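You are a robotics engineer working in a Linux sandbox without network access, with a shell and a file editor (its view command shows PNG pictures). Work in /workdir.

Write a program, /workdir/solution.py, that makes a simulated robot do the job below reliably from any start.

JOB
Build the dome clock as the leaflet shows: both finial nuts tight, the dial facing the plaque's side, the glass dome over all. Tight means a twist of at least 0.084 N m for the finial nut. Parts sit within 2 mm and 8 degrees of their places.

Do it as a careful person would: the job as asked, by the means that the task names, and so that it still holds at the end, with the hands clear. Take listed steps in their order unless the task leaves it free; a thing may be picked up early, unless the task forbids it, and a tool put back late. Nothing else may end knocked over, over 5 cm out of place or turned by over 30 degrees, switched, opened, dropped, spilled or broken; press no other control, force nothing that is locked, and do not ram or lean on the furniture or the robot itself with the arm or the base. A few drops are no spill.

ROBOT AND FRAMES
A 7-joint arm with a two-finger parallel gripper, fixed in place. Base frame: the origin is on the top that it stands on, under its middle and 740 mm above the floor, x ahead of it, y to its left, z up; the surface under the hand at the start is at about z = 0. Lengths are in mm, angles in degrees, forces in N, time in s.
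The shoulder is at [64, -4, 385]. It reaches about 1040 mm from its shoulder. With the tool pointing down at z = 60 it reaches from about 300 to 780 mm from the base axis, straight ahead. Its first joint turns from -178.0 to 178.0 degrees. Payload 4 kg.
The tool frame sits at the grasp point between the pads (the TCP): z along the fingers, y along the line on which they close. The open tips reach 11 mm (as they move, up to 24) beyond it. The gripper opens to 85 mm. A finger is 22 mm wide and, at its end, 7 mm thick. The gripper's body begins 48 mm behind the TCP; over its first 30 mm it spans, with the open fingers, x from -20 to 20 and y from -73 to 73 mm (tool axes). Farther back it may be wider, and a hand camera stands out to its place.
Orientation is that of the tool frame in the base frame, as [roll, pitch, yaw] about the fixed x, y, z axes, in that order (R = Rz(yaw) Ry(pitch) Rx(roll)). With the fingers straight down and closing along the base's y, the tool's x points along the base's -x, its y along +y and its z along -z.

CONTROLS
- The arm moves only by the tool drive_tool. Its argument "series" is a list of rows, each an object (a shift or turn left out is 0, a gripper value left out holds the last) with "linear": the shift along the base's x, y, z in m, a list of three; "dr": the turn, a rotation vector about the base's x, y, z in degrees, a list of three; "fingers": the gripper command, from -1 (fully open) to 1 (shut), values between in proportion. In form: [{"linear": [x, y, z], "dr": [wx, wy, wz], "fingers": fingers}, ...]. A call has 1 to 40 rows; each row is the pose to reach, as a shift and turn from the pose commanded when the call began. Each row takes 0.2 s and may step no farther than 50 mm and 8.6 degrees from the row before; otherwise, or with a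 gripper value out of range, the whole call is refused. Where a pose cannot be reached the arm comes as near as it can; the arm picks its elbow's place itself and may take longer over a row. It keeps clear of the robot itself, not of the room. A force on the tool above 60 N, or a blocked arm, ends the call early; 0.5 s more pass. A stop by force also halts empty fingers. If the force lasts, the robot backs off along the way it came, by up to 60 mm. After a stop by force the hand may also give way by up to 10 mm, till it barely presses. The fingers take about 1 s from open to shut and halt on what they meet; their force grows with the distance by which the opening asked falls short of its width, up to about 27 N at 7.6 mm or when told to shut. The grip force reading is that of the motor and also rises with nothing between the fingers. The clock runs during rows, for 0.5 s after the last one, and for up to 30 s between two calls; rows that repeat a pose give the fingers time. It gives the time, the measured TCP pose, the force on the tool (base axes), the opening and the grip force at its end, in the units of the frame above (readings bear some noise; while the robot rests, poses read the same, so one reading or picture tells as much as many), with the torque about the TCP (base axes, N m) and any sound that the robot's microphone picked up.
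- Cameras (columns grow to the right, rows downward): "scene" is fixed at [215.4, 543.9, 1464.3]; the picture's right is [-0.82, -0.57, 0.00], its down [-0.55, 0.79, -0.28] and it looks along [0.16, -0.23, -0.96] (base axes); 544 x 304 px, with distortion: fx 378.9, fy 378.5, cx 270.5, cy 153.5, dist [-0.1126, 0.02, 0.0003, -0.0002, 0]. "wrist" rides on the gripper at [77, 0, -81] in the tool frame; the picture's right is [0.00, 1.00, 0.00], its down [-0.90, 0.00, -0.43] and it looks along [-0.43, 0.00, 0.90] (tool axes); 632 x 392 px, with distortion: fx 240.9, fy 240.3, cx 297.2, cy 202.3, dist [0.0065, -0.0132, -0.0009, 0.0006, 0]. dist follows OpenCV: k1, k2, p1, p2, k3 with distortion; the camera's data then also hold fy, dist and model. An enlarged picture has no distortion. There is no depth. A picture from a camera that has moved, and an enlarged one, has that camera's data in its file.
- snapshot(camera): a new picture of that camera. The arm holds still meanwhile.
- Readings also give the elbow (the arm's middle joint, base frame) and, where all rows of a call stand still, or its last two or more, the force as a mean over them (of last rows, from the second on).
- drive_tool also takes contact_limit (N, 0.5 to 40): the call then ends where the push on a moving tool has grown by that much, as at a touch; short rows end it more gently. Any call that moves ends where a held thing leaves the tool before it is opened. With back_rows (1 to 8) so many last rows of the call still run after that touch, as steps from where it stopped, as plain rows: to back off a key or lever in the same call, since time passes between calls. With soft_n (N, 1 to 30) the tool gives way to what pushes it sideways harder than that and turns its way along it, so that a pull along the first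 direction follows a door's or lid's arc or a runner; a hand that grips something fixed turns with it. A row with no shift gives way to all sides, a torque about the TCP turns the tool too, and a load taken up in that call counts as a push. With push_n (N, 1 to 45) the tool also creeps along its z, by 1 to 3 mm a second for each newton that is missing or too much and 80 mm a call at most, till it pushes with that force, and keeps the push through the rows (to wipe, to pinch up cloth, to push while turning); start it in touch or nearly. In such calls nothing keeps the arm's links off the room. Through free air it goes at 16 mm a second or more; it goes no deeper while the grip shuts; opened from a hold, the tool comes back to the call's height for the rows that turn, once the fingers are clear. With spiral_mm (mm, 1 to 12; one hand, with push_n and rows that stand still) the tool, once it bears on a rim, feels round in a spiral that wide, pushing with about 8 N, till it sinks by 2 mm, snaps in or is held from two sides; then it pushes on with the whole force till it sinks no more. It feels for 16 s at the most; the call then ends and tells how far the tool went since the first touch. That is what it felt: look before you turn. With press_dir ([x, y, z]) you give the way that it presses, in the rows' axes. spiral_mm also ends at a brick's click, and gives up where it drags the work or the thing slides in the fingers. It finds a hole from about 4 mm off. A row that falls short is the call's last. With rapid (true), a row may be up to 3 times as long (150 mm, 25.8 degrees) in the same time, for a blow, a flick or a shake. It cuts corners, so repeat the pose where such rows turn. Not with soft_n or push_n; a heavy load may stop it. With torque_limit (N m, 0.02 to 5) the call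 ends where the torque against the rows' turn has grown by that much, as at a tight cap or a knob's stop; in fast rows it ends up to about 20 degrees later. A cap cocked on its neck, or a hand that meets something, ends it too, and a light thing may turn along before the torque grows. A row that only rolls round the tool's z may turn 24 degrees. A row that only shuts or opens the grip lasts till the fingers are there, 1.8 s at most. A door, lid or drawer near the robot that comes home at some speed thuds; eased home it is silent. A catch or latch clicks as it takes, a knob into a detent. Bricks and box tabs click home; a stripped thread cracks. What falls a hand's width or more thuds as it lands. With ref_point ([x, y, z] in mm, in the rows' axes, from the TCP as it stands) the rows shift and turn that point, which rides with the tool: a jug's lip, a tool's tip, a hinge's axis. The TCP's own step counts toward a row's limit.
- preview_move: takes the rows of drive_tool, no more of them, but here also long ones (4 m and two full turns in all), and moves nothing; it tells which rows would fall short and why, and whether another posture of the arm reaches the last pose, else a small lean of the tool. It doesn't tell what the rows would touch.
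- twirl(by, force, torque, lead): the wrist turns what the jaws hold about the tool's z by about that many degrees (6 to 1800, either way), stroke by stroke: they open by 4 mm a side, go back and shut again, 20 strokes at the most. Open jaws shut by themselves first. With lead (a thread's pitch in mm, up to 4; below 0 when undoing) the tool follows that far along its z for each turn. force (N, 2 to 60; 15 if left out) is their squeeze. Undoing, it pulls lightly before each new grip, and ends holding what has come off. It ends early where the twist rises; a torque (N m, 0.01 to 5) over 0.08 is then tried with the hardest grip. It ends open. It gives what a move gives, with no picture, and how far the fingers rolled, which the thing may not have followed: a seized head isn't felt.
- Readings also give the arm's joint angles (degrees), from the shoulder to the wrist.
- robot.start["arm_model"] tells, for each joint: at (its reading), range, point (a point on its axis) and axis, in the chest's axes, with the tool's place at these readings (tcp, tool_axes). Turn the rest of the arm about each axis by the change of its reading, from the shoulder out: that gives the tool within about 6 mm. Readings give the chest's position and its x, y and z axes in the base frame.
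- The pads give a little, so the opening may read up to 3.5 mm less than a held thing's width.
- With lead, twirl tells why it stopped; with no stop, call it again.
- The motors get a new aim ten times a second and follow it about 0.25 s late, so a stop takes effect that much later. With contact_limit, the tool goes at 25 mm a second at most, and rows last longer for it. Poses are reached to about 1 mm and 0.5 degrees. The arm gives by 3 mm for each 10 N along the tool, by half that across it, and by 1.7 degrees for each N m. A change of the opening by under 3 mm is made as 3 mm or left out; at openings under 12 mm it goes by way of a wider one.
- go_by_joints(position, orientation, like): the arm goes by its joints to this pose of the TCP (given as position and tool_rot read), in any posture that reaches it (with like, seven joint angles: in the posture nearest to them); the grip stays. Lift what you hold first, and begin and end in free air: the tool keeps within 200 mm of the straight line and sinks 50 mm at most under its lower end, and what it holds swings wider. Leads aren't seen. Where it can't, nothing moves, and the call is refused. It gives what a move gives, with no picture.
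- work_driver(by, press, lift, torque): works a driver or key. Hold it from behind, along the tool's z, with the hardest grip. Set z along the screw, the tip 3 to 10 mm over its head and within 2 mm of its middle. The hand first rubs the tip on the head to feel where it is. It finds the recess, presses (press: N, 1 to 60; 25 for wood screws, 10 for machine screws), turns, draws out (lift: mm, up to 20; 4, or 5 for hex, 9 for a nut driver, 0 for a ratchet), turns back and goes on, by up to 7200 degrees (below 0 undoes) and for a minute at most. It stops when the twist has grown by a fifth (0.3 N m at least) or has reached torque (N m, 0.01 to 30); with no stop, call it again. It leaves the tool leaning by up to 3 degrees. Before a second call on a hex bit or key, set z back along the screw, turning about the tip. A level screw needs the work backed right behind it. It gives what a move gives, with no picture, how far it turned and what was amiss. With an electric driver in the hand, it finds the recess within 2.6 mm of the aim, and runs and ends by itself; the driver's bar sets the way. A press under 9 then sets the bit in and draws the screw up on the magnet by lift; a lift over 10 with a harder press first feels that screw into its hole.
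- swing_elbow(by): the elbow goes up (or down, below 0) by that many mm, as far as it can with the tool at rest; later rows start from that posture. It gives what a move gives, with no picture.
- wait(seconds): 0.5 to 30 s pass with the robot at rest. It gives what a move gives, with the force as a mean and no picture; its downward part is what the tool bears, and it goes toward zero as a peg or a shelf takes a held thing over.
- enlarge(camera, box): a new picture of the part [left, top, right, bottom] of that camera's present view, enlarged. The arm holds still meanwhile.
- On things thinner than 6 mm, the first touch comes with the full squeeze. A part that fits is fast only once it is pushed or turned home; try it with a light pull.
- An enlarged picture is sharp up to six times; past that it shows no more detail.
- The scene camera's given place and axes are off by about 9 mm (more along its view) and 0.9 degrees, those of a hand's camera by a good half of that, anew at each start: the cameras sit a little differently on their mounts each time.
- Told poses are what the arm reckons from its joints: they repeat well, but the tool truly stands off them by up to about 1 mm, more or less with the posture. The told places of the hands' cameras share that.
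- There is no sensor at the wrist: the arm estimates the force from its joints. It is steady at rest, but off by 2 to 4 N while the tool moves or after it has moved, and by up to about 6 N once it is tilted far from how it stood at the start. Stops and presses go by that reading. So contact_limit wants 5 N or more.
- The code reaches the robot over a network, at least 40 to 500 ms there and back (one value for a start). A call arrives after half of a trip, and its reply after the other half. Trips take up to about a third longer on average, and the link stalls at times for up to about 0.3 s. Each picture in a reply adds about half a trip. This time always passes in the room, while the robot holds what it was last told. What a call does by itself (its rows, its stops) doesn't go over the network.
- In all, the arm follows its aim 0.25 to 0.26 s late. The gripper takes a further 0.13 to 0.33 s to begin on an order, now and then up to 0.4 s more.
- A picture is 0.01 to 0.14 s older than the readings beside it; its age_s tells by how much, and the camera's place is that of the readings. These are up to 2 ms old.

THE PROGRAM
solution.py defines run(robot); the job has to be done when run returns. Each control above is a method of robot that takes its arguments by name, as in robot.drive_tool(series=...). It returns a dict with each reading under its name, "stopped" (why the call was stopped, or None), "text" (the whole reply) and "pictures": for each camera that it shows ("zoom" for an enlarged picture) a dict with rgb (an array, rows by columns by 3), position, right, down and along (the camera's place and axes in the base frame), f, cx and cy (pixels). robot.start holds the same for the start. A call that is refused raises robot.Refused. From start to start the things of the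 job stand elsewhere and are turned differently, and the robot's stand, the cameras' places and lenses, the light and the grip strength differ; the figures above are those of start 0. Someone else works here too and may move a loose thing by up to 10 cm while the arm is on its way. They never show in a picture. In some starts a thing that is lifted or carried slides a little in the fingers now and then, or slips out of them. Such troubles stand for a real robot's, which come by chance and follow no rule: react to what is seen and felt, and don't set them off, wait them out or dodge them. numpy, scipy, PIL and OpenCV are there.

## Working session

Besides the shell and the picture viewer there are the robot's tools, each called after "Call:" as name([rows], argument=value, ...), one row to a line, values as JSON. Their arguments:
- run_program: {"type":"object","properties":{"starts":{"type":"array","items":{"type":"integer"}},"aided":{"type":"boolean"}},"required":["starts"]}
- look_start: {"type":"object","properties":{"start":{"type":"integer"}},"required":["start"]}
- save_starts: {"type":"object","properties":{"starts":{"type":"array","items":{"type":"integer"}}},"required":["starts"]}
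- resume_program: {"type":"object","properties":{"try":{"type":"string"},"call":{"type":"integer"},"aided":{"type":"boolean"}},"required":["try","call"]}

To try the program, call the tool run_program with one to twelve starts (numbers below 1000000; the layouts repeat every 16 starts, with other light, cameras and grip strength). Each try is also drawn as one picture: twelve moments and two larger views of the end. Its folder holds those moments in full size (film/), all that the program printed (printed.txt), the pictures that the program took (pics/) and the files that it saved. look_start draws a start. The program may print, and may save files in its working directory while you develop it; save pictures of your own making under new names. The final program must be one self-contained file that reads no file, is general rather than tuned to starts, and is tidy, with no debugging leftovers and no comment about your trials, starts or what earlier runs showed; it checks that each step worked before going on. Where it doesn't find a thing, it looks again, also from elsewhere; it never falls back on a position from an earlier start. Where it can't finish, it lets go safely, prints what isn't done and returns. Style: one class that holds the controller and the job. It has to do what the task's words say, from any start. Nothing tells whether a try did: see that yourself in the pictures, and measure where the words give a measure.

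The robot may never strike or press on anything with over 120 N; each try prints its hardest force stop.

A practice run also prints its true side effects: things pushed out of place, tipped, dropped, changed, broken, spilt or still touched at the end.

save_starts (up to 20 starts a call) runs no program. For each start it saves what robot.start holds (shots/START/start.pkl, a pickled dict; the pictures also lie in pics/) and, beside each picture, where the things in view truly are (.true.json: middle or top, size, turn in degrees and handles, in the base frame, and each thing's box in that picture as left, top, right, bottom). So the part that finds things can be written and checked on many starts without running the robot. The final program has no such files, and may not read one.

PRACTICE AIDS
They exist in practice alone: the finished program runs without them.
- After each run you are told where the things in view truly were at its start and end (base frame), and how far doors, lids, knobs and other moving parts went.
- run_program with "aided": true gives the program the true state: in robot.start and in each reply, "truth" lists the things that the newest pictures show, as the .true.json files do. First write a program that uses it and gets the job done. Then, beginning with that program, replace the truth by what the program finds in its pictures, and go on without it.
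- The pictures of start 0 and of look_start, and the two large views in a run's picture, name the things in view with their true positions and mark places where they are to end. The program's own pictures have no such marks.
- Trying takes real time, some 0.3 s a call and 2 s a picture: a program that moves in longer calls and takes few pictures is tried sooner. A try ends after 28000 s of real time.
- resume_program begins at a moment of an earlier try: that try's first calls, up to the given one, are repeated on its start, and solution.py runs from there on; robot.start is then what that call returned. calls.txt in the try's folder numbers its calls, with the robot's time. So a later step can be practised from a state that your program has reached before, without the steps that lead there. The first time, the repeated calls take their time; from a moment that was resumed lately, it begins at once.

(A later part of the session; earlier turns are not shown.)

```bash
cd /workdir && wc -l dev/p*.py && cat dev/mk.sh
```

```text
   215 dev/p1.py
   233 dev/p2.py
   139 dev/p3.py
   268 dev/p4.py
    98 dev/p4b.py
   552 dev/p5.py
   323 dev/p6.py
   195 dev/p7.py
   118 dev/patch.py
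    27 dev/patch_stock.py
    13 dev/patch_survey.py
  2181 total
#!/bin/bash
# usage: mk.sh [state.pkl] [extra.py]
cd /workdir; { cat dev/p1.py dev/p2.py dev/p3.py dev/p4.py dev/p4b.py dev/p5.py dev/p6.py dev/p7.py dev/patch.py; echo "RESUME='$1'"; [ -n "$2" ] && cat $2; } > solution.py; python3 -m py_compile solution.py
OMP_NUM_THREADS=1 python3 dev/smoke.py
```

```bash
cd /workdir && cat dev/p6.py
```

```text
    def search(self):
        """Looks for the missing parts around the places where something was lost, and then all over the table."""
        while self.lost:
            place = self.lost.pop() * [1, 1, 0]
            if self.missing() and DOME not in self.missing():
                self.withdraw()
                self.open_to(85)
                self.floor = LOOSE_TOP
                views = self.look(place, 150, 4, 22, 400, but=self.things)
                self.scan(views, grid(-170, 170, -170, 170, 2.5, 0, shift(place)))
                if self.missing() and np.linalg.norm(place - self.the(BASE).pose[:3, 3]) < 130:
                    self.scan_clock()
        if self.missing():
            self.withdraw()
            self.open_to(85)
            self.scan(self.survey(), self.whole_table())
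        if self.missing():
            self.scan_clock()

    def lose(self, thing):
        """Forgets where a thing is, but not where to begin the search for it."""
        self.things.remove(thing)
        self.lost.append(carry(thing.pose, thing.kind.shape.middle))

    def loose(self, kind):
        """A loose part of a kind, after a search if need be: one that lies on the clock, else the nearest."""
        if not any(thing.kind is kind and thing.seat is None for thing in self.things):
            self.search()
        for thing in sorted(self.things, key=lambda thing: (self.support(thing.pose[:3, 3]) < PLATE_TOP,
                                                            np.linalg.norm(thing.pose[:3, 3] - self.tool[:3, 3]))):
            if thing.kind is kind and thing.seat is None:
                return thing
        raise Trouble(f"no {kind.name} was found")

    def note(self, thing, pose):
        """Notes a new pose of a thing; what is seated on it goes along."""
        change, thing.pose = pose @ inverse(thing.pose), pose
        for other in self.things:
            if other.seat is not None and other.kind.host is thing.kind:
                self.note(other, change @ other.pose)

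    def refit(self, thing, views, reach, slack, enough=SEEN):
        """Corrects the pose of a thing by some views, and tells whether they show it."""
        slack = (*slack[:5], slack[5] if thing.kind.period else 0.01)
        others = self.others(thing) + ([(self.held.kind.shape, self.tool @ self.grip.hold, 1.0)] if self.held else [])

        def settle(T):
            return fit(thing.kind.shape, T, views, others, np.geomspace(reach, 0.2, 5), slack)

        pose, share, length = settle(thing.pose)
        if share < 0.4 and reach >= 2:
            rivals = [settle(shift(1.3 * reach * heading(degrees)) @ thing.pose) for degrees in range(0, 360, 45)]
            rival = max(rivals, key=lambda result: result[1] * result[2])
            if rival[1] > max(0.3, share + 0.08):
                pose, share, length = rival
        seen = share > enough and length > 10
        if seen:
            self.note(thing, pose)
        return seen

    # ------------------------------------------------------------------------------- planning

    def access(self, kind, grip, pose, cloud, rise):
        """How hard it is to have the hand on a thing at a pose and to rise from there, with the opening to use."""
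        tool = pose @ inverse(grip.hold)
        joints, awkward = posture(tool, self.joints)
        best = Record(cost=np.inf)
        if joints is None or posture(shift(Z * rise) @ tool, joints)[0] is None or not passes(*limbs(joints)[:2], cloud):
            return best
        own = carry(pose, kind.shape.cloud)
        if kind is NUT and pose[2, 3] > 80:
            awkward += abs(joints[6] - STROKE / 2)
        for penalty, play, margin in ((30, 6, 1), (12, 9, 2), (0, 9, 4)):
            gap = max(grip.width + play, 13)
            margin -= 0.8 * (grip is self.grip)  # what is in the hand never lies there quite as planned
            if not (all(self.clear(tool, opening, cloud, margin, 1.0) for opening in (gap, grip.width))
                    and not touches(hand(round(gap)), tool, own, 1.0, 1.0)):
                break
            best = Record(cost=penalty + 0.3 * awkward + self.misgivings(tool), tool=tool, pose=pose, gap=gap, grip=grip)
        return best

    def goal(self, kind, seat):
        """The pose in which a part is to sit, given its seat on the base."""
        host = self.the(kind.host)
        return host.pose @ inverse(host.seat) @ seat

    def placing(self, kind, grip, seat, cloud):
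        """The best way to put a part, held with some grip, on its seat, and from how high it has to drop there."""
        best = Record(cost=np.inf)
        if kind is NUT and not coaxial(grip) or angle(grip.hold[:3, 2], -Z) > 62:
            return best
        for drop in kind.drops:
            for pose in kind.variants(shift(Z * drop) @ self.goal(kind, seat)) if 3 * drop < best.cost else ():
                way = self.access(kind, grip, pose, cloud, kind.entry + 25)
                way.cost, way.drop = way.cost + 3 * drop, drop
                best = min(best, way, key=lambda way: way.cost)
        return best

    def choose_grip(self, thing, estimate, outlook, rough=False):
        """The best way to pick a thing up. What follows is judged by a quick estimate and by a thorough outlook."""
        kind, cloud = thing.kind, self.obstacles(but=[thing])
        poses = np.array([thing.pose] if rough else kind.variants(thing.pose))
        options = []
        for grip in rough_grips(thing) if rough else grips(kind):
            bound = grip.cost + estimate(grip)
            tools = poses @ inverse(grip.hold)
            bottoms = (tools[:, 2, :3] @ hand(round(grip.width)).corners.T).min(axis=1) + tools[:, 2, 3]
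            above = (bottoms > self.support(thing.pose[:3, 3], -8) + 1) & (tools[:, 2, 2] < -0.3) & (bound < np.inf)
            options += [(bound + 30 * abs(tools[i, 2, 1]) + self.dice.random(), grip, poses[i]) for i in np.nonzero(above)[0]]
        best, outlooks = Record(cost=np.inf), {}
        for bound, grip, pose in sorted(options, key=lambda option: option[0]):
            if bound > best.cost - 15 or len(outlooks) > 40:
                break
            if outlooks.get(id(grip), 0) < np.inf:
                way = self.access(kind, grip, pose, cloud, 50)
                if bound + way.cost < best.cost:
                    if id(grip) not in outlooks:
                        outlooks[id(grip)] = outlook(grip, cloud)
                    way.cost += bound + outlooks[id(grip)]
                    best = min(best, way, key=lambda way: way.cost)
        return best

    def hindrance(self, points, but=()):
        """How much the hand would be hindered in handling a part from all sides at each of some places on the table."""
        out, cloud = np.linalg.norm((points - SHOULDER)[:, :2], axis=1), self.obstacles(but)[::4]
        space = np.min([(cdist(points[:, :2], part[:, :2]) - 0.7 * np.minimum(part[:, 2], 150)).min(axis=1)
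                        for part in np.array_split(cloud, 40)], axis=0)
        space = np.minimum(space, self.wall - carry(inverse(self.mat), points)[:, 1] - 105)
        awkward = 0.25 * np.abs(out - 450) + 0.8 * np.maximum(bearing((points - SHOULDER).T) - 55, 0)
        return np.where(self.over_table(points, -70) & (out > 330) & (out < 640), awkward + np.maximum(90 - space, 0), np.inf)

    def free_spots(self):
        """Places on the table with room all around and not far from the hand, the best first."""
        points = grid(-100, 700, -600, 700, 20).reshape(-1, 3)
        far = np.linalg.norm(points - self.tool[:3, 3], axis=1)
        return points[np.argsort(self.hindrance(points) + 0.06 * far + 10 * self.dice.random(len(points)))]

    # ------------------------------------------------------------------------------- handling

    def stereo(self, place, size):
        """Close views of a place from where the hand is and, if there is room, from a little to the side before."""
        here, cloud, views = self.aim, self.obstacles(), []
        for side in SIDES:
            aside = shift(Z * 15) @ here @ shift(0, 45 * side, 0)
            if all(self.clear(shift(Z * 15) @ here @ shift(0, step * side, 0), self.gap, cloud, 5, 5, self.grip)
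                   for step in (9, 18, 27, 36, 45)) and posture(aside, self.joints)[0] is not None:
                self.rise(15)
                self.check(self.glide(aside))
                views.append(self.close_up(place, size))
                self.check(self.glide(shift(Z * 15) @ here))
                self.check(self.glide(here))
                break
        return views + [self.close_up(place, size)]

    def grasp(self, thing, way):
        """Closes the fingers on a thing, after a last look at where it is, unless something hides it by then."""
        if way.cost == np.inf:
            raise Trouble(f"the hand cannot get at the {thing.kind.name}")
        kind, grip, thing.pose = thing.kind, way.grip, way.pose
        self.withdraw()
        self.open_to(way.gap)
        self.travel(shift(Z * 25) @ way.tool)
        middle = carry(thing.pose, kind.shape.middle)
        views = self.stereo(middle, kind.shape.radius + 6)
        level = np.abs(thing.pose[2, 1:3]).max() > 0.9998
        seen = self.refit(thing, views, 2.5, (3, 3, 0.7, 0.1, 0.1, 5) if level or kind is BALL else (3, 3, 1, 4, 4, 4))
        if not seen and best_views(views, middle, self.others(thing)):
            self.lose(thing)
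            raise Trouble(f"the {kind.name} is no longer where it was")
        tool = thing.pose @ inverse(grip.hold)
        tool[2, 3] = max(tool[2, 3], way.tool[2, 3] - 0.5)
        self.check(self.lower(shift(Z * 15) @ tool, 5))
        self.check(self.lower(tool, 3))
        ground = self.support(thing.pose[:3, 3])
        if kind in (CREST, PLATFORM) and carry(thing.pose, grip.point)[2] < ground + 6:  # a thin plate that lies flat
            self.check(self.glide(shift(Z * (ground - 1.2 - lowest(hand(round(grip.width)), tool))) @ tool, 1))
        self.open_to(0)
        if not max(grip.width - 4.5, EMPTY) < self.gap < grip.width + 2.5:
            self.open_to(way.gap)
            self.shunned.append(tool)
            self.lose(thing)
            raise Trouble(f"the fingers missed the {kind.name}")
        self.held, self.grip = thing, Record(hold=inverse(self.tool) @ thing.pose, width=grip.width)

    def pick(self, thing, way):
        self.grasp(thing, way)
        self.rise(22, 4)
        self.sight_held()

    def sight_held(self):
        """Measures how the held thing lies in the hand, where it may have slid. Returns the view."""
        kind, expected = self.held.kind, self.tool @ self.grip.hold
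        view = self.close_up(carry(expected, kind.shape.middle) - 4 * Z, kind.shape.radius + 10)
        pitch = 0.01 if kind is BALL else 1.0

        def settle(T, play):
            return fit(kind.shape, T, [view], self.others(), np.geomspace(0.6 + play / 3, 0.2, 5),
                       (play, 0.6, play, 0.5 * pitch, 4 * play * pitch, 0.5 * pitch), expected, axes=self.tool[:3, :3])

        pose, share, length = settle(expected, 0.7)
        if share < 0.4 or np.linalg.norm(pose[:3, 3] - expected[:3, 3]) > 1.5:
            pivot = self.tool @ shift(Z * (fingertip(self.grip.width) - 4))
            starts = [pivot @ shift(x, 0, z) @ turn(Y, tilt) @ inverse(pivot) @ expected
                      for x, z, tilt in product((0, 4, -4), (0, 4, -4, 8), (0,) if kind is BALL else (0, 12, -12))]
            pose, share, length = max((settle(T, 5) for T in starts), key=lambda result: result[1] * result[2])
        if share < SEEN or length < 10:
            raise Trouble(f"the {kind.name} is not seen in the fingers")
        self.grip.hold = inverse(self.tool) @ pose
        return view

    def let_go(self, gap):
        """Opens the fingers and rises clear of what they held."""
        self.held = self.grip = None
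        self.open_to(gap)
        self.rise(25, 5)

    def resting_place(self):
        """The best way to put the held thing on a free spot, as upright as the hand can.

        A crest that is held flat goes on a post instead, where the hand can take it at a slant.
        """
        kind, cloud = self.held.kind, self.obstacles()
        costs, heights = releases(kind, self.grip)
        flat = kind is CREST and costs.min() < 130
        spots = [carry(self.the(LEFT_BOARD).pose, PEDESTAL)] if flat else self.free_spots()[:40:3]
        turning = {towards: abs(wrap(towards - bearing(self.tool[:3, 0]))) / 12 + 12 * self.dice.random()
                   for towards in range(0, 360, 20)}
        best = Record(cost=np.inf)
        for i in np.argsort(costs)[:2 if flat else 30]:
            for rank, spot in enumerate(spots):
                for towards in turning if costs[i] + 4 * rank < best.cost - 25 else ():
                    pose = pointing(towards, LEANS[i], Z * (heights[i] + self.support(spot))) @ self.grip.hold
                    pose = shift(spot - carry(pose, kind.shape.middle) * [1, 1, 0]) @ pose
                    way = self.access(kind, self.grip, pose, cloud, 50)
                    way.cost, way.spot = way.cost + costs[i] + 4 * rank + turning[towards], spot
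                    if flat and way.cost < best.cost:
                        way.cost += self.choose_grip(Thing(kind, pose), lambda grip: 3 * abs(grip.pitch), lambda *_: 0).cost
                    best = min(best, way, key=lambda way: way.cost)
        if best.cost == np.inf:
            raise Trouble(f"there is no place to set the {kind.name} down")
        return best

    def set_down(self):
        """Sets the held thing down and sees how it came to rest."""
        thing, kind, way = self.held, self.held.kind, self.resting_place()
        self.travel(shift(Z * 15) @ way.tool)
        self.lower(way.tool, 2)
        self.let_go(way.gap + 4)
        self.withdraw()
        self.open_to(85)
        if kind is not DOME:
            self.things.remove(thing)
            self.floor = LOOSE_TOP
            thing = self.identify(way.spot, [kind])
            self.floor = 0.0
        if thing:
            thing.staged = True
        else:
            self.lost.append(way.spot)
            self.search()

    def examine_ball(self, ball):
        """Looks all around a ball for its hole. One that shows no hole stands on it."""
        self.open_to(85)
        middle = carry(ball.pose, 7.5 * Z)
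        views = self.look(middle, 12, 2, 35, 135, but=[ball]) + self.look(middle, 12, 6, 75, 135, but=[ball])
        if not self.refit(ball, views, 1.5, (2, 2, 0.7, 0.01, 0.01, 0.01)):
            self.lose(ball)
            raise Trouble("the ball is no longer where it was")
        middle = carry(ball.pose, 7.5 * Z)
        hole, plainness = find_hole(ball.pose, views, self.others(ball))
        ball.pose = shift(middle) @ swing(-Z, hole if plainness > 12 else -Z) @ shift(-7.5 * Z)

    def staging(self, thing):
        """The best way to pick a thing up in order to set it down elsewhere."""
        for rough in (False, True):
            way = self.choose_grip(thing, lambda grip: releases(thing.kind, grip)[0].min(), lambda *_: 50, rough)
            if way.cost < np.inf:
                break
        return way

    def make_room(self, thing):
        """Sets aside a loose part that keeps the hand from a thing."""
        options = []
        for other in list(self.things):
            distance = np.linalg.norm(other.pose[:2, 3] - thing.pose[:2, 3])
            if other is not thing and other.kind.holds and other.seat is None and distance < 260:
                self.things.remove(other)
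                helps = self.staging(thing).cost < np.inf
                self.things.append(other)
                if helps or distance < 45 + other.kind.shape.radius and not other.staged:
                    options.append((distance - 300 * helps, other))
        for _, other in sorted(options, key=lambda option: option[0]):
            way = self.staging(other)
            if way.cost < np.inf:
                self.pick(other, way)
                return self.set_down()
        raise Trouble(f"the hand cannot get at the {thing.kind.name}")

    def fetch(self, kind, seat):
        """Takes a part of a kind with a grip that serves to put it on its seat, by way of a free spot if need be."""
        for _ in range(6):
            thing = self.loose(kind)
            if kind is BALL and (thing.staged or self.hindrance(thing.pose[None, :3, 3], [thing])[0] < 35):
                thing.staged = True
                self.examine_ball(thing)
            upright = angle(thing.pose[:3, 2], Z) < 3 and (kind is not BALL or thing.staged)
            direct = staging = Record(cost=np.inf)
            if upright or kind in (CARRIER, CREST, DOME):
                direct = self.choose_grip(thing, lambda grip: 0.4 * abs(grip.pitch),
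                                          lambda grip, cloud: self.placing(kind, grip, seat, cloud).cost)
            if direct.cost > 70 and not (thing.staged and direct.cost < np.inf):
                staging = self.staging(thing)
            if min(direct.cost, staging.cost) == np.inf:
                self.make_room(thing)
                continue
            self.pick(thing, direct if direct.cost < staging.cost else staging)
            if direct.cost < staging.cost:
                return thing
            self.set_down()
        raise Trouble(f"the {kind.name} could not be turned upright")
```

```bash
cd /workdir && cat dev/p5.py
```

```text
# ------------------------------------------------------------------------------------ the worker

SEEN, LIKELY, SURE = 0.22, 0.31, 0.35  # shares of the edges of a model that have to be confirmed
EMPTY = 1.0
MARGIN = 12.0
LOOSE_TOP, ALL_TOP = 84.0, 292.0
SIGHT = unit([-0.57, 0, 0.82])
TORQUES, STROKE, PITCH = [0.125] * 17 + [0.105] * 13, 150, 0.8
DOME_ENTRY = 6.1
LEVEL = (30, 30, 0.05, 0.02, 0.02, 15)


class Thing:
    """Something on the table. Its seat is its pose on the clock's base, once it has been put there."""

    def __init__(self, kind, pose):
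        self.kind, self.pose, self.seat = kind, pose, None
        self.staged = False


class Clockmaker:
    """Controls the arm and builds the clock."""

    def __init__(self, robot):
        self.robot = robot
        self.held = self.grip = None
        self.read(robot.start)
        self.lenses = robot.start["pictures"]
        self.lens = self.lenses["wrist"]
        self.mount = inverse(self.tool) @ camera_pose(self.lens)
        self.mounts = []
        self.correction = self.mat = np.eye(4)
        self.table, self.wall = np.array([-np.inf, np.inf]), np.inf
        self.things = [Thing(STAND, np.eye(4))]
        self.floor = 0.0
        self.lost, self.shunned = [], []
        self.dice = np.random.default_rng(1)

    # ------------------------------------------------------------------------------- moving

    def read(self, reply, aim=None):
        """Takes in a reply. The aim is the pose that the arm is now told to hold, if it got there."""
        self.tool = shift(reply["position"])
        self.tool[:3, :3] = Rotation.from_euler("xyz", reply["tool_rot"], degrees=True).as_matrix()
        self.gap = reply["finger_gap"]
        self.joints = np.array(reply["joint angles"], float)
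        self.force = np.array(reply["contact_force"], float)
        stopped = reply.get("stopped")
        if aim is not None and not stopped and np.linalg.norm(aim[:3, 3] - self.tool[:3, 3]) > 5:
            stopped = "it fell short"
        if stopped and aim is not None:
            self.shunned.append(aim)
        self.aim = self.tool if stopped or aim is None else aim
        thing = self.held
        if thing and (stopped or self.gap > EMPTY):
            thing.pose = self.tool @ self.grip.hold
        if thing and self.gap <= EMPTY:
            self.held = self.grip = None
            self.lose(thing)
            raise Trouble(f"the {thing.kind.name} slipped out of the fingers")
        return stopped

    def glide(self, goal, step=25.0, **options):
        """Moves the tool along a straight line. Returns why it was stopped, if it was."""
        way, rotation = goal[:3, 3] - self.aim[:3, 3], twist(self.aim, goal)
        count = min(38, int(max(np.linalg.norm(way) / step, np.linalg.norm(rotation) / 6)) + 1)
        shares = np.minimum(np.arange(1, count + 3) / count, 1)
        rows = [{"linear": (way * s / 1000).tolist(), "dr": (rotation * s).tolist()} for s in shares]
        return self.read(self.robot.drive_tool(series=rows, **options), goal)

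    def lower(self, goal, step):
        """Glides until the tool touches something. The force reading is rough, so a touch has to be felt twice."""
        return self.glide(goal, step, contact_limit=7) and self.glide(goal, step, contact_limit=7)

    def misgivings(self, T):
        """A cost for a pose of the tool that is like those which it has failed to get to."""
        return 40 * sum(np.linalg.norm((T - U)[:2, 3]) < 30 and np.abs(T - U)[:3, :3].max() < 0.3 for U in self.shunned)

    def rise(self, height, step=25.0):
        self.check(self.glide(shift(Z * height) @ self.aim, step))

    def withdraw(self):
        """Rises until the fingers can open and shut freely."""
        cloud = self.obstacles()
        for height in range(0, 240, 15):
            if all(self.clear(shift(Z * height) @ self.aim, gap, cloud, grip=self.grip, leeway=np.inf) for gap in (10, 50, 85)):
                break
        if height:
            self.glide(shift(Z * height) @ self.aim)

    def open_to(self, gap):
        if abs(gap - self.gap) > 1.5:
            self.read(self.robot.drive_tool(series=[{"fingers": float(np.clip(1 - gap / 42.5, -1, 1))}]), self.aim)

    def obstacles(self, but=()):
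        """Points on everything that the hand has to keep clear of."""
        return np.concatenate([carry(thing.pose, thing.kind.shape.cloud) for thing in self.things
                               if thing is not self.held and thing not in but])

    def over_table(self, points, margin):
        """Which points lie over the known part of the table, grown by a margin, and short of the wall behind it."""
        local = carry(inverse(self.mat), points)[..., :2]
        return np.all((local > self.table[0] - margin) & (local < self.table[1] + margin), axis=-1) & (local[..., 1] < self.wall)

    def bodies(self, tool, gap, grip):
        """The model, the pose and the corners of the hand, and of the held thing if its grip is given."""
        bodies = [(hand(round(gap)), tool)] + ([(self.held.kind.shape, tool @ grip.hold)] if grip else [])
        return [(shape, T, carry(T, shape.corners)) for shape, T in bodies]

    def overstep(self, corners):
        """How far some points stick out of the room that the hand may use."""
        local = carry(inverse(self.mat), corners)[:, :2]
        off_table = np.maximum(self.table[0] - local, local - self.table[1]).max() - 100
        near_arm = np.minimum(85 - np.linalg.norm((corners - SHOULDER)[:, :2], axis=1), corners[:, 2] - 90).max()
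        return max(off_table, near_arm, local[:, 1].max() - self.wall, self.floor - corners[:, 2].min())

    def clear(self, tool, gap, cloud, margin=MARGIN, below=MARGIN, grip=None, leeway=0.0):
        """Whether the hand, and the held thing if its grip is given, can come straight down to a pose."""
        return not any(np.any(corners[:, 2] - below < self.support(corners, 2)) or self.overstep(corners) > leeway
                       or touches(shape, T, cloud, margin, below) for shape, T, corners in self.bodies(tool, gap, grip))

    def stand_off(self, T, cloud):
        """Where to rise from a pose or to come down to it: at the pose itself or, close to the robot, farther out."""
        out = (T[:3, 3] - SHOULDER) * [1, 1, 0]
        for _ in range(int(190 - np.linalg.norm(out)) // 10 if T[2, 3] < 150 else 0):
            farther = shift(10 * unit(out) + 4 * Z) @ T
            if not self.clear(farther, self.gap, cloud, 1, 1, self.grip, np.inf):
                break
            T = farther
        return T

    def station(self, joints, tool):
        """A pose that the arm may pass on its way, with the joint angles there."""
        overstep = max(self.overstep(corners) for _, _, corners in self.bodies(tool, self.gap, self.grip))
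        return Record(joints=joints, tool=tool, overstep=overstep)

    def lifts(self, T, joints, cloud):
        """The clear stations straight above a pose, as high as the arm rises with ease."""
        stations, allowed = [], np.maximum(excess(joints) + 2, -3)
        for height in np.arange(0, max(520 - T[2, 3], 1), 25):
            above = shift(Z * height) @ T
            joints, previous = nudged(joints, above), joints
            strain = np.max(excess(joints) - allowed)
            awkward = strain > 0 or np.abs(joints - previous).max() > 25 or joints[5] * previous[5] < 25
            if strain > 8 or awkward and stations and stations[-1].overstep <= 0:
                break
            if self.clear(above, self.gap, cloud, grip=self.grip, leeway=np.inf):
                stations.append(self.station(joints, above))
        least = min((station.overstep for station in stations), default=0)
        return [station for station in stations if station.overstep <= max(least + 3, 0)]

    def passage(self, a, b, cloud, margin=MARGIN):
        """Whether the arm stays clear while its joints go straight from one station to another."""
        leeway = max(a.overstep, b.overstep, -5) + 5
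        count = np.abs(b.joints - a.joints).max() / 3 + np.linalg.norm(b.tool[:3, 3] - a.tool[:3, 3]) / 12
        for share in np.arange(1, count + 2) * 0.618034 % 1:
            elbow, wrist, tool = limbs(a.joints + share * (b.joints - a.joints))
            if not (self.clear(tool, self.gap, cloud, margin, margin, self.grip, leeway) and passes(elbow, wrist, cloud)):
                return False
        return True

    def direct(self, ups, downs, cloud):
        """The lowest pair of stations, one out of each of two lists, with a clear passage between them."""
        for level in sorted(station.tool[2, 3] for station in ups + downs):
            pair = [next((s for s in stations if s.tool[2, 3] >= level), stations[-1]) for stations in (ups, downs)]
            if self.passage(*pair, cloud):
                return pair

    def detour(self, ups, downs, cloud):
        """A clear way from one of some stations to one of some others, by stations picked at random."""
        def apart(a, b):
            return np.linalg.norm(a.joints - b.joints)

        vias = []
        for first, second, elbow, lean, last in self.dice.uniform([-120, -20, 45, -15, -160], [80, 45, 125, 50, 160], (250, 5)):
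            joints = np.array([first, second, 0, elbow, 0, 180 - second - elbow - lean, last])
            tool = limbs(joints)[2]
            if excess(joints).max() < 0 and self.clear(tool, self.gap, cloud, grip=self.grip):
                vias.append(self.station(joints, tool))
        trees = [[[station] for station in stations[::-3]] for stations in (ups, downs)]
        for via in sorted(vias, key=lambda via: apart(via, ups[-1]) + apart(via, downs[-1])):
            links = [next((way + [via] for way in sorted(tree, key=lambda way: apart(way[-1], via))[:4]
                           if self.passage(way[-1], via, cloud)), None) for tree in trees]
            if all(links):
                return links[0] + links[1][-2::-1]
            for tree, link in zip(trees, links):
                tree += [link] if link else []

    def follow(self, start, way, cloud):
        """Rises by way of a pose to the first of some stations and passes the others. Tells whether the arm complied."""
        for T in (start, way[0].tool):
            stopped = np.linalg.norm(T[:3, 3] - self.aim[:3, 3]) > 1.5 and self.glide(T)
            if stopped:
                self.check("force" in stopped and stopped)
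                return False
        way = [self.station(nudged(self.joints, self.aim), self.aim)] + way[1:]
        if not self.passage(way[0], way[1], cloud, MARGIN - 4):
            return False
        for joints in np.concatenate([legs(a.joints, b.joints) for a, b in zip(way, way[1:])]):
            tool = limbs(joints)[2]
            orientation = Rotation.from_matrix(tool[:3, :3]).as_euler("xyz", degrees=True)
            try:
                reply = self.robot.go_by_joints(position=tool[:3, 3].tolist(), orientation=orientation.tolist(),
                                                like=joints.tolist())
            except self.robot.Refused:
                return False
            self.check(self.read(reply, tool))
        return True

    def travel(self, goal):
        """Goes up, across and down to a pose, clear of everything that is known."""
        cloud = self.obstacles()
        end = self.stand_off(goal, cloud)
        for setbacks in range(6):
            start, joints = self.stand_off(self.aim, cloud), posture(end, self.joints)[0]
            ups = self.lifts(start, self.joints, cloud)[:1 if setbacks % 2 else None]
            downs = [] if joints is None else self.lifts(end, joints, cloud)
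            way = ups and downs and (setbacks < 2 and self.direct(ups, downs, cloud) or self.detour(ups, downs, cloud))
            if way and self.follow(start, way, cloud):
                for T in [goal] if end is goal else [end, goal]:
                    self.check(self.glide(T))
                return
            if not way and not setbacks % 2:
                break
        self.shunned.append(goal)
        raise NoWay("there is no clear way for the arm")

    def reach(self, goal):
        """Travels to a pose if there is a clear way to it, and tells whether there was."""
        try:
            self.travel(goal)
        except NoWay:
            return False
        return True

    def check(self, stopped):
        if stopped:
            raise Bump(f"a move was stopped: {stopped}")

    # ------------------------------------------------------------------------------ looking

    def picture(self, box=None, camera="wrist"):
        """An undistorted view of a box of a camera's picture, or of all of it."""
        height, width = self.lenses[camera]["rgb"].shape[:2]
        box = [0, 0, width, height] if box is None else [int(v) for v in box]
        shot = self.robot.enlarge(camera=camera, box=box)["pictures"]["zoom"]
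        told = camera_pose(shot)
        on_hand = camera == "wrist"
        if on_hand:
            self.mounts.append(inverse(self.tool) @ told)
            self.tool = told @ inverse(self.mount)
        return Record(rgb=np.asarray(shot["rgb"]), told=told, pose=told @ self.correction if on_hand else told,
                      f=shot["f"], centre=np.array([shot["cx"], shot["cy"]]),
                      blockers=[(hand(round(self.gap), False), self.tool, 0.8)] if on_hand else [])

    def close_up(self, place, size):
        """An enlarged view of what lies within some distance of a place."""
        lens = Record(pose=self.tool @ self.mount @ self.correction, f=self.lens["f"],
                      centre=np.array([self.lens["cx"], self.lens["cy"]]))
        pixel, depth = project(lens, place)
        whole = np.array(self.lens["rgb"].shape[1::-1])
        half = whole * np.clip(size * lens.f / depth / whole[1], 1 / 12, 1 / 2)
        pixel = np.clip(pixel, half, whole - half)
        return self.picture(np.r_[pixel - half, pixel + half])

    def look(self, place, size, count, slant, distance, but=(), seen=()):
        """Enlarged views of a place from several sides, if possible at a slant from the vertical and at a distance."""
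        cloud, others = self.obstacles(), self.others(*but)
        target = place + size / 3 * np.array([[0, 0, 0], X, -X, Y, -Y])
        options = []
        for towards, lean, farther in product(range(0, 360, 15), range(-40, 61, 10), (1, 1.25, 1.6)):
            T = pointing(towards, lean)
            sight = T[:3, :3] @ SIGHT
            T = placed(T, place - farther * distance * sight - T[:3, :3] @ self.mount[:3, 3])
            cost = abs(angle(sight, -Z) - slant) + 30 * (farther - 1) + 0.2 * max(lean, 0)
            if cost < 60:
                joints, awkward = posture(T, self.joints)
                options += [(cost + 0.3 * awkward, T, sight, joints)] * (joints is not None)
        views, apart, failures = [], 1.6 * slant * np.sin(np.pi / max(count, 3)), 0
        while options and len(views) < count and failures < 8:
< truncated lines 283-291 >
...  if self.reach(T):
                        views.append(self.close_up(place, size))
                    else:
                        failures += 1
                    break
        return views

    def overlook(self, place, towards, height=340):
        """Takes the hand high over a place, or as near to that as it comes with ease. Tells whether it got there."""
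        out = (np.asarray(place) - SHOULDER) * [1, 1, 0]
        place = SHOULDER * [1, 1, 0] + unit(out) * np.clip(np.linalg.norm(out), 310, 620) + Z * height
        poses = [pointing(towards + extra, 0, place) for extra in (0, 15, -15, 30, -30)]
        poses.sort(key=lambda T: posture(T, self.joints)[1] + angle(T[:3, 0], heading(towards)) / 2)
        return any(self.reach(T) for T in poses)

    def survey(self):
        """Pictures of the whole work place from above everything on it."""
        stations = [(x, -50 * s, 90 * s) for s in SIDES for x in (-260, 0, 260)] + [(-100, 0, 0), (100, 0, 180)]
        stations = [(carry(self.mat, [x, y, 0]), bearing(self.mat[:3, 0]) + towards) for x, y, towards in stations]
        stations.sort(key=lambda station: wrap(station[1] - bearing(station[0] - SHOULDER)))
        views, aside = [], self.dice.uniform(-25, 25, 3) * [1, 1, 0]
        self.floor = ALL_TOP
        for place, towards in stations:
            if self.overlook(place + aside, towards):
                views += [self.picture(box) for box in self.tiles()]
        self.floor = 0.0
        return views

    def get_bearings(self):
        """Finds the work mat, surveys the table and calibrates the hand camera. Returns the views of the survey."""
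        self.floor = ALL_TOP
        self.open_to(85)
        wide = [self.picture(camera="scene"), self.picture()]
        away = shift(SHOULDER) @ turn(Z, min(MAST - 15 - self.joints[0], 0)) @ shift(-SHOULDER)
        self.glide(shift(Z * (360 - self.aim[2, 3])) @ away @ self.aim)
        centre = find_mat(wide)[0][:3, 3]
        for extra in (120, 0, -120):
            self.overlook(centre, bearing(centre - SHOULDER) + extra, 360)
            wide.append(self.picture())
        self.mat, self.wood = find_mat(wide)
        views = wide[2:] + self.survey()
        mount = np.mean(self.mounts[:4] + self.mounts[4::4], axis=0)
        self.mount = frame(mount[:3, 0], mount[:3, 2], mount[:3, 3])
        self.correction, spots = calibrate(views)
        self.table = np.percentile((spots - self.mat[:2, 3]) @ self.mat[:2, :2], [0.3, 99.7], axis=0)
        for view in views:
            view.pose = view.told @ self.correction
        self.sight_fingers(views[6::4])
        return views

    def sight_fingers(self, views):
        """Refines the hand camera's calibration by where some views show the wide open fingers."""
        camera = self.mount @ self.correction
        fits = [fit(TIPS, np.eye(4), [Record(rgb=view.rgb, f=view.f, centre=view.centre, pose=camera, blockers=[])],
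                    (), (2, 1.2, 0.7, 0.35, 0.2), (3, 3, 3, 0.01, 0.01, 0.01), count=400) for view in views]
        offsets = [T[:3, 3] * [1, 0, 1] for T, share, _ in fits if share > 0.4]
        if len(offsets) > 2:
            self.correction = inverse(self.mount) @ shift(-np.median(offsets, axis=0)) @ camera

    def tiles(self):
        """The whole picture of the hand camera, and three boxes that show its clear part twice as large."""
        height, width = self.lens["rgb"].shape[:2]
        corners = [(0, 0.08 * height), (0.45 * width, 0.08 * height), (0.22 * width, 0.4 * height)]
        return [None] + [(x, y, x + width / 2, y + height / 2) for x, y in corners]

    # ------------------------------------------------------------------------ knowing the place

    def others(self, *but):
        """The known things that may hide something, as models, poses and margins."""
        return [(thing.kind.shape, thing.pose, -0.5 if thing.kind in BOARDS else 1.0) for thing in self.things
                if thing is not self.held and thing not in but]

    def support(self, points, margin=0.0):
        """The height of what things would lie on at some points: the table, a board or the plate of the clock's base."""
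        height = np.zeros(np.shape(points)[:-1])
        for thing in self.things:
            if thing.kind is BASE:
                height[np.linalg.norm((points - thing.pose[:3, 3])[..., :2], axis=-1) < 47 + margin] = PLATE_TOP
            if thing.kind in BOARDS:
                local = np.abs(carry(inverse(thing.pose), points)[..., :2])
                height[np.all(local < thing.kind.shape.hulls[0].high[:2] + margin, axis=-1)] = BOARD_TOP
        return height

    def the(self, kind):
        """The one thing of a kind."""
        for thing in self.things:
            if thing.kind is kind:
                return thing
        raise Trouble(f"the {kind.name} has not been found")

    def clock(self):
        """The base and the parts that are seated on it."""
        return [thing for thing in self.things if thing.seat is not None]

    def missing(self):
        """The kinds of the parts whose places aren't known, one for each part."""
        kinds = [BASE] + [kind for kind, _ in STEPS]
        for thing in self.things:
            if thing.kind in kinds:
                kinds.remove(thing.kind)
        return kinds

    def standing(self, kind, T, views, slack=LEVEL):
        """The pose of a thing that stands near pose T, with the share and the length of its edges that views confirm."""
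        views = best_views(views, carry(T, kind.shape.middle), self.others())
        pose, share, length = fit(kind.shape, T, views, self.others(), (6, 3, 1.5, 0.8), slack, count=300)
        return Record(kind=kind, pose=pose, share=share, length=length)

    def find_boards(self, views):
        """Finds the two boards, and the parts that stand in their holders."""
        points = grid(-420, 421, -138, 139, 3.0, BOARD_TOP, self.mat)
        scores = consensus(views, "wood", self.wood, points, self.others())
        for kind in BOARDS:
            a, b = kind.shape.hulls[0].high[:2]
            guesses = patches(scores, points, lambda x, y: np.maximum(abs(x) - a, abs(y) - b), 10, range(-90, 90, 4))
            boards = [self.standing(kind, T @ turn(Z, spin), views) for T in guesses for spin in (0, 180)]
            for board in boards:
                board.parts = [self.standing(part, board.pose @ at, views) for owner, part, at in HOLDERS if owner is kind]
            board = max(boards, key=lambda board: board.share + np.mean([part.share for part in board.parts]))
            self.things.append(Thing(kind, board.pose))
            for part in board.parts:
                self.admit(part, SEEN)
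            scores[self.support(points) > 0] = -1

    def find_leaflet(self, views):
        points = grid(-520, 520, -480, 480, 3.0, 0, self.mat)
        scores = consensus(views, "paper", self.wood, points, self.others())
        guesses = patches(scores, points, lambda x, y: np.maximum(abs(x) - 212, np.where(y < 20, -y, 99)), 20,
                          range(-40, 41, 2))
        pose = max((self.standing(LEAFLET, T, views) for T in guesses), key=lambda found: found.share).pose
        self.things.append(Thing(LEAFLET, pose))
        self.wall = carry(inverse(self.mat) @ pose, LEAFLET.shape.corners)[:, 1].max()
        self.table[1, 1] = self.wall - 40

    def find_dome(self, views):
        """Looks for the dome by its knob. It stands level, or askew with its rim on something low."""
        knob, points = DOME.holds[0][0], self.whole_table()
        scores = consensus(views, "brass", self.wood, points + knob, self.others())
        scores[~self.over_table(points, 40)] = -1
        options = []
        for T in patches(scores, points, lambda x, y: np.hypot(x, y) - 11, 10, [0]):
            options += [self.standing(DOME, shift(Z * height) @ T, views) for height in (0, BOARD_TOP)]
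            for degrees in range(0, 360, 45):
                askew = shift(knob + 9 * Z) @ T @ turn(heading(degrees), 7) @ shift(-knob)
                found = self.standing(DOME, askew, views, (30, 30, 10, 5, 5, 0.1))
                options += [found] * int(angle(found.pose[:3, 2], Z) > 2)
        self.admit(max((found for found in options if found.length > 150), key=lambda found: found.share, default=None), SEEN)

    def find_dome_again(self):
        """Looks whether the dome has been moved."""
        dome, views = self.the(DOME), self.survey()
        self.things.remove(dome)
        self.find_dome(views)
        self.things += [dome] * (DOME in self.missing())

    def find_base(self, views, points):
        """Looks for the clock's base by its brass plate and its plaque."""
        points = points + Z * PLATE_TOP
        scores = consensus(views, "brass", self.wood, points, self.others())
        for T in patches(scores, points, lambda x, y: np.hypot(x, y) - 48, 12, [0]):
            middle = self.standing(BASE, T, views).pose[:3, 3]
            ring = np.array([[middle + 63 * heading(degrees) + 8 * Z for degrees in range(360)]])
            plaque = ndimage.uniform_filter1d(consensus(views, "brass", self.wood, ring)[0], 33, mode="wrap").argmax()
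            found = self.standing(BASE, shift(middle) @ turn(Z, plaque + 90), views)
            if found.length > 150 and self.admit(found, SEEN):
                self.things[-1].seat = np.eye(4)
                return

    def find_clock(self):
        """Finds the base again after it has been moved, with all that is on it."""
        base, clock = self.the(BASE), self.clock()
        self.floor = 50 + max(-lowest(thing.kind.shape, OVER @ thing.pose) for thing in clock)
        views = self.look(base.pose[:3, 3], 190, 4, 22, 450, but=self.things)
        self.floor = 0.0
        rest = [thing for thing in self.things if thing not in clock]
        self.things = list(rest)
        self.find_base(views, grid(-200, 200, -200, 200, 2.5, 0, base.pose))
        found, self.things = self.clock(), rest + clock
        if found:
            self.note(base, found[0].pose)

    def blobs(self, views, points, colour):
        """Where the views agree on a colour that no known thing explains, as middles and areas, largest first."""
        scores = consensus(views, colour, self.wood, points + (7 + self.support(points))[..., None] * Z, self.others())
        scores[~self.over_table(points, 15)] = -1
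        labels, count = ndimage.label(ndimage.gaussian_filter(scores, 0.8) > -0.3)
        cell = np.linalg.norm(points[0, 1] - points[0, 0]) ** 2
        found = [(points[labels == label].mean(axis=0), np.sum(labels == label) * cell) for label in range(1, count + 1)
                 if scores[labels == label].max() > 0]
        return sorted((blob for blob in found if blob[1] > 45), key=lambda blob: -blob[1])

    def admit(self, found, enough):
        """Notes a thing that has been recognised, if enough of its edges were seen, and returns it."""
        if found and found.share > enough:
            kind, pose = found.kind, found.pose
            middle = carry(pose, kind.shape.middle)
            if kind in (BALL, PLINTH, COLUMN) and pose[2, 2] < 0:
                pose = pose @ shift(2 * kind.shape.middle) @ OVER
            if kind is CREST and abs(pose[2, 1]) > 0.995:
                pose = shift(middle) @ swing(pose[:3, 1], Z * pose[2, 1]) @ shift(-middle) @ pose
            self.things.append(Thing(kind, pose))
            return self.things[-1]

    def identify(self, spot, kinds):
        """Looks closely at a spot and notes which of some kinds of thing is there."""
        size, others = 8 + 1.3 * max(kind.shape.radius for kind in kinds), self.others()
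        views = self.look(spot + (0.4 * size + self.support(spot)) * Z, size, 3, 40, 215)
        if len(views) > 1:
            guesses = [found for kind, height in product(kinds, {float(self.support(spot, 12 * s)) for s in SIDES})
                       for found in by_colour(kind, spot + Z * height, views, others, self.wood)]
            holders = [(kind, self.the(board).pose @ at) for board, kind, at in HOLDERS if kind in kinds]
            hints = [(kind, T) for kind, T in holders if np.linalg.norm(T[:3, 3] - spot) < 40]
            return self.admit(recognise(guesses, hints, views, others), LIKELY)

    def scan_clock(self):
        """Looks for a missing part on the flat tops of the clock, against which it shows only by its edges."""
        base = self.the(BASE)
        tops = [(thing.pose, hull.high) for thing in self.clock() if thing.kind in (BASE, PLATFORM, MOVEMENT)
                for hull in thing.kind.shape.hulls if min(hull.high[:2]) > 10]
        spots = [carry(T, corner * [x / 2, y / 2, 1]) for T, corner in tops for x, y in product(SIDES, SIDES)]
        middle = np.mean(spots, axis=0) + 10 * Z
        views = self.look(middle, 50 + middle[2] / 2, 6, 35, 200 + middle[2], but=self.clock())
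        if len(views) > 2:
            guesses = [found for kind in dict.fromkeys(self.missing()) if kind is not DOME for spot in spots
                       for found in by_edges(kind, spot, views, self.others(base))]
            self.admit(recognise(guesses, [], views, self.others()), SURE)

    def scan(self, views, points):
        """Looks for the missing parts wherever the views show something new, within a grid of points on the table."""
        if BASE in self.missing():
            self.find_base(views, points)
        if DOME in self.missing():
            self.find_dome(views)
        if {BASE, DOME} & set(self.missing()):
            return  # the hand has to stay high until the tall things are known
        empty = [np.full(3, np.inf)]
        self.floor = LOOSE_TOP
        for colour in ["brass"] * 3 + ["ivory"]:
            if any(kind.colour == colour for kind in self.missing()):
                for spot, area in self.blobs(views, points, colour)[:20]:
                    kinds = [kind for kind in dict.fromkeys(self.missing()) if kind not in (BASE, DOME)
                             and kind.colour == colour and (kind is COLUMN or 0.33 * kind.shape.radius ** 2 < area)]
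                    if kinds and cdist([spot], empty).min() > 5 and not self.identify(spot, kinds):
                        empty.append(spot)
        self.floor = 0.0

    def whole_table(self):
        return grid(-620, 620, -480, 480, 2.5, 0, self.mat)

    def take_stock(self):
        """Finds everything on the table, with further surveys if something is missing."""
        if len(self.things) == 1:
            views = self.get_bearings()
            self.find_leaflet(views)
            self.find_base(views, self.whole_table())
            self.find_boards(views)
            self.scan(views, self.whole_table())
        for _ in range(2):
            if self.missing():
                self.scan(self.survey(), self.whole_table())
        if {BASE, DOME} & set(self.missing()):
            raise Trouble("the base and the dome have not both been found")
```

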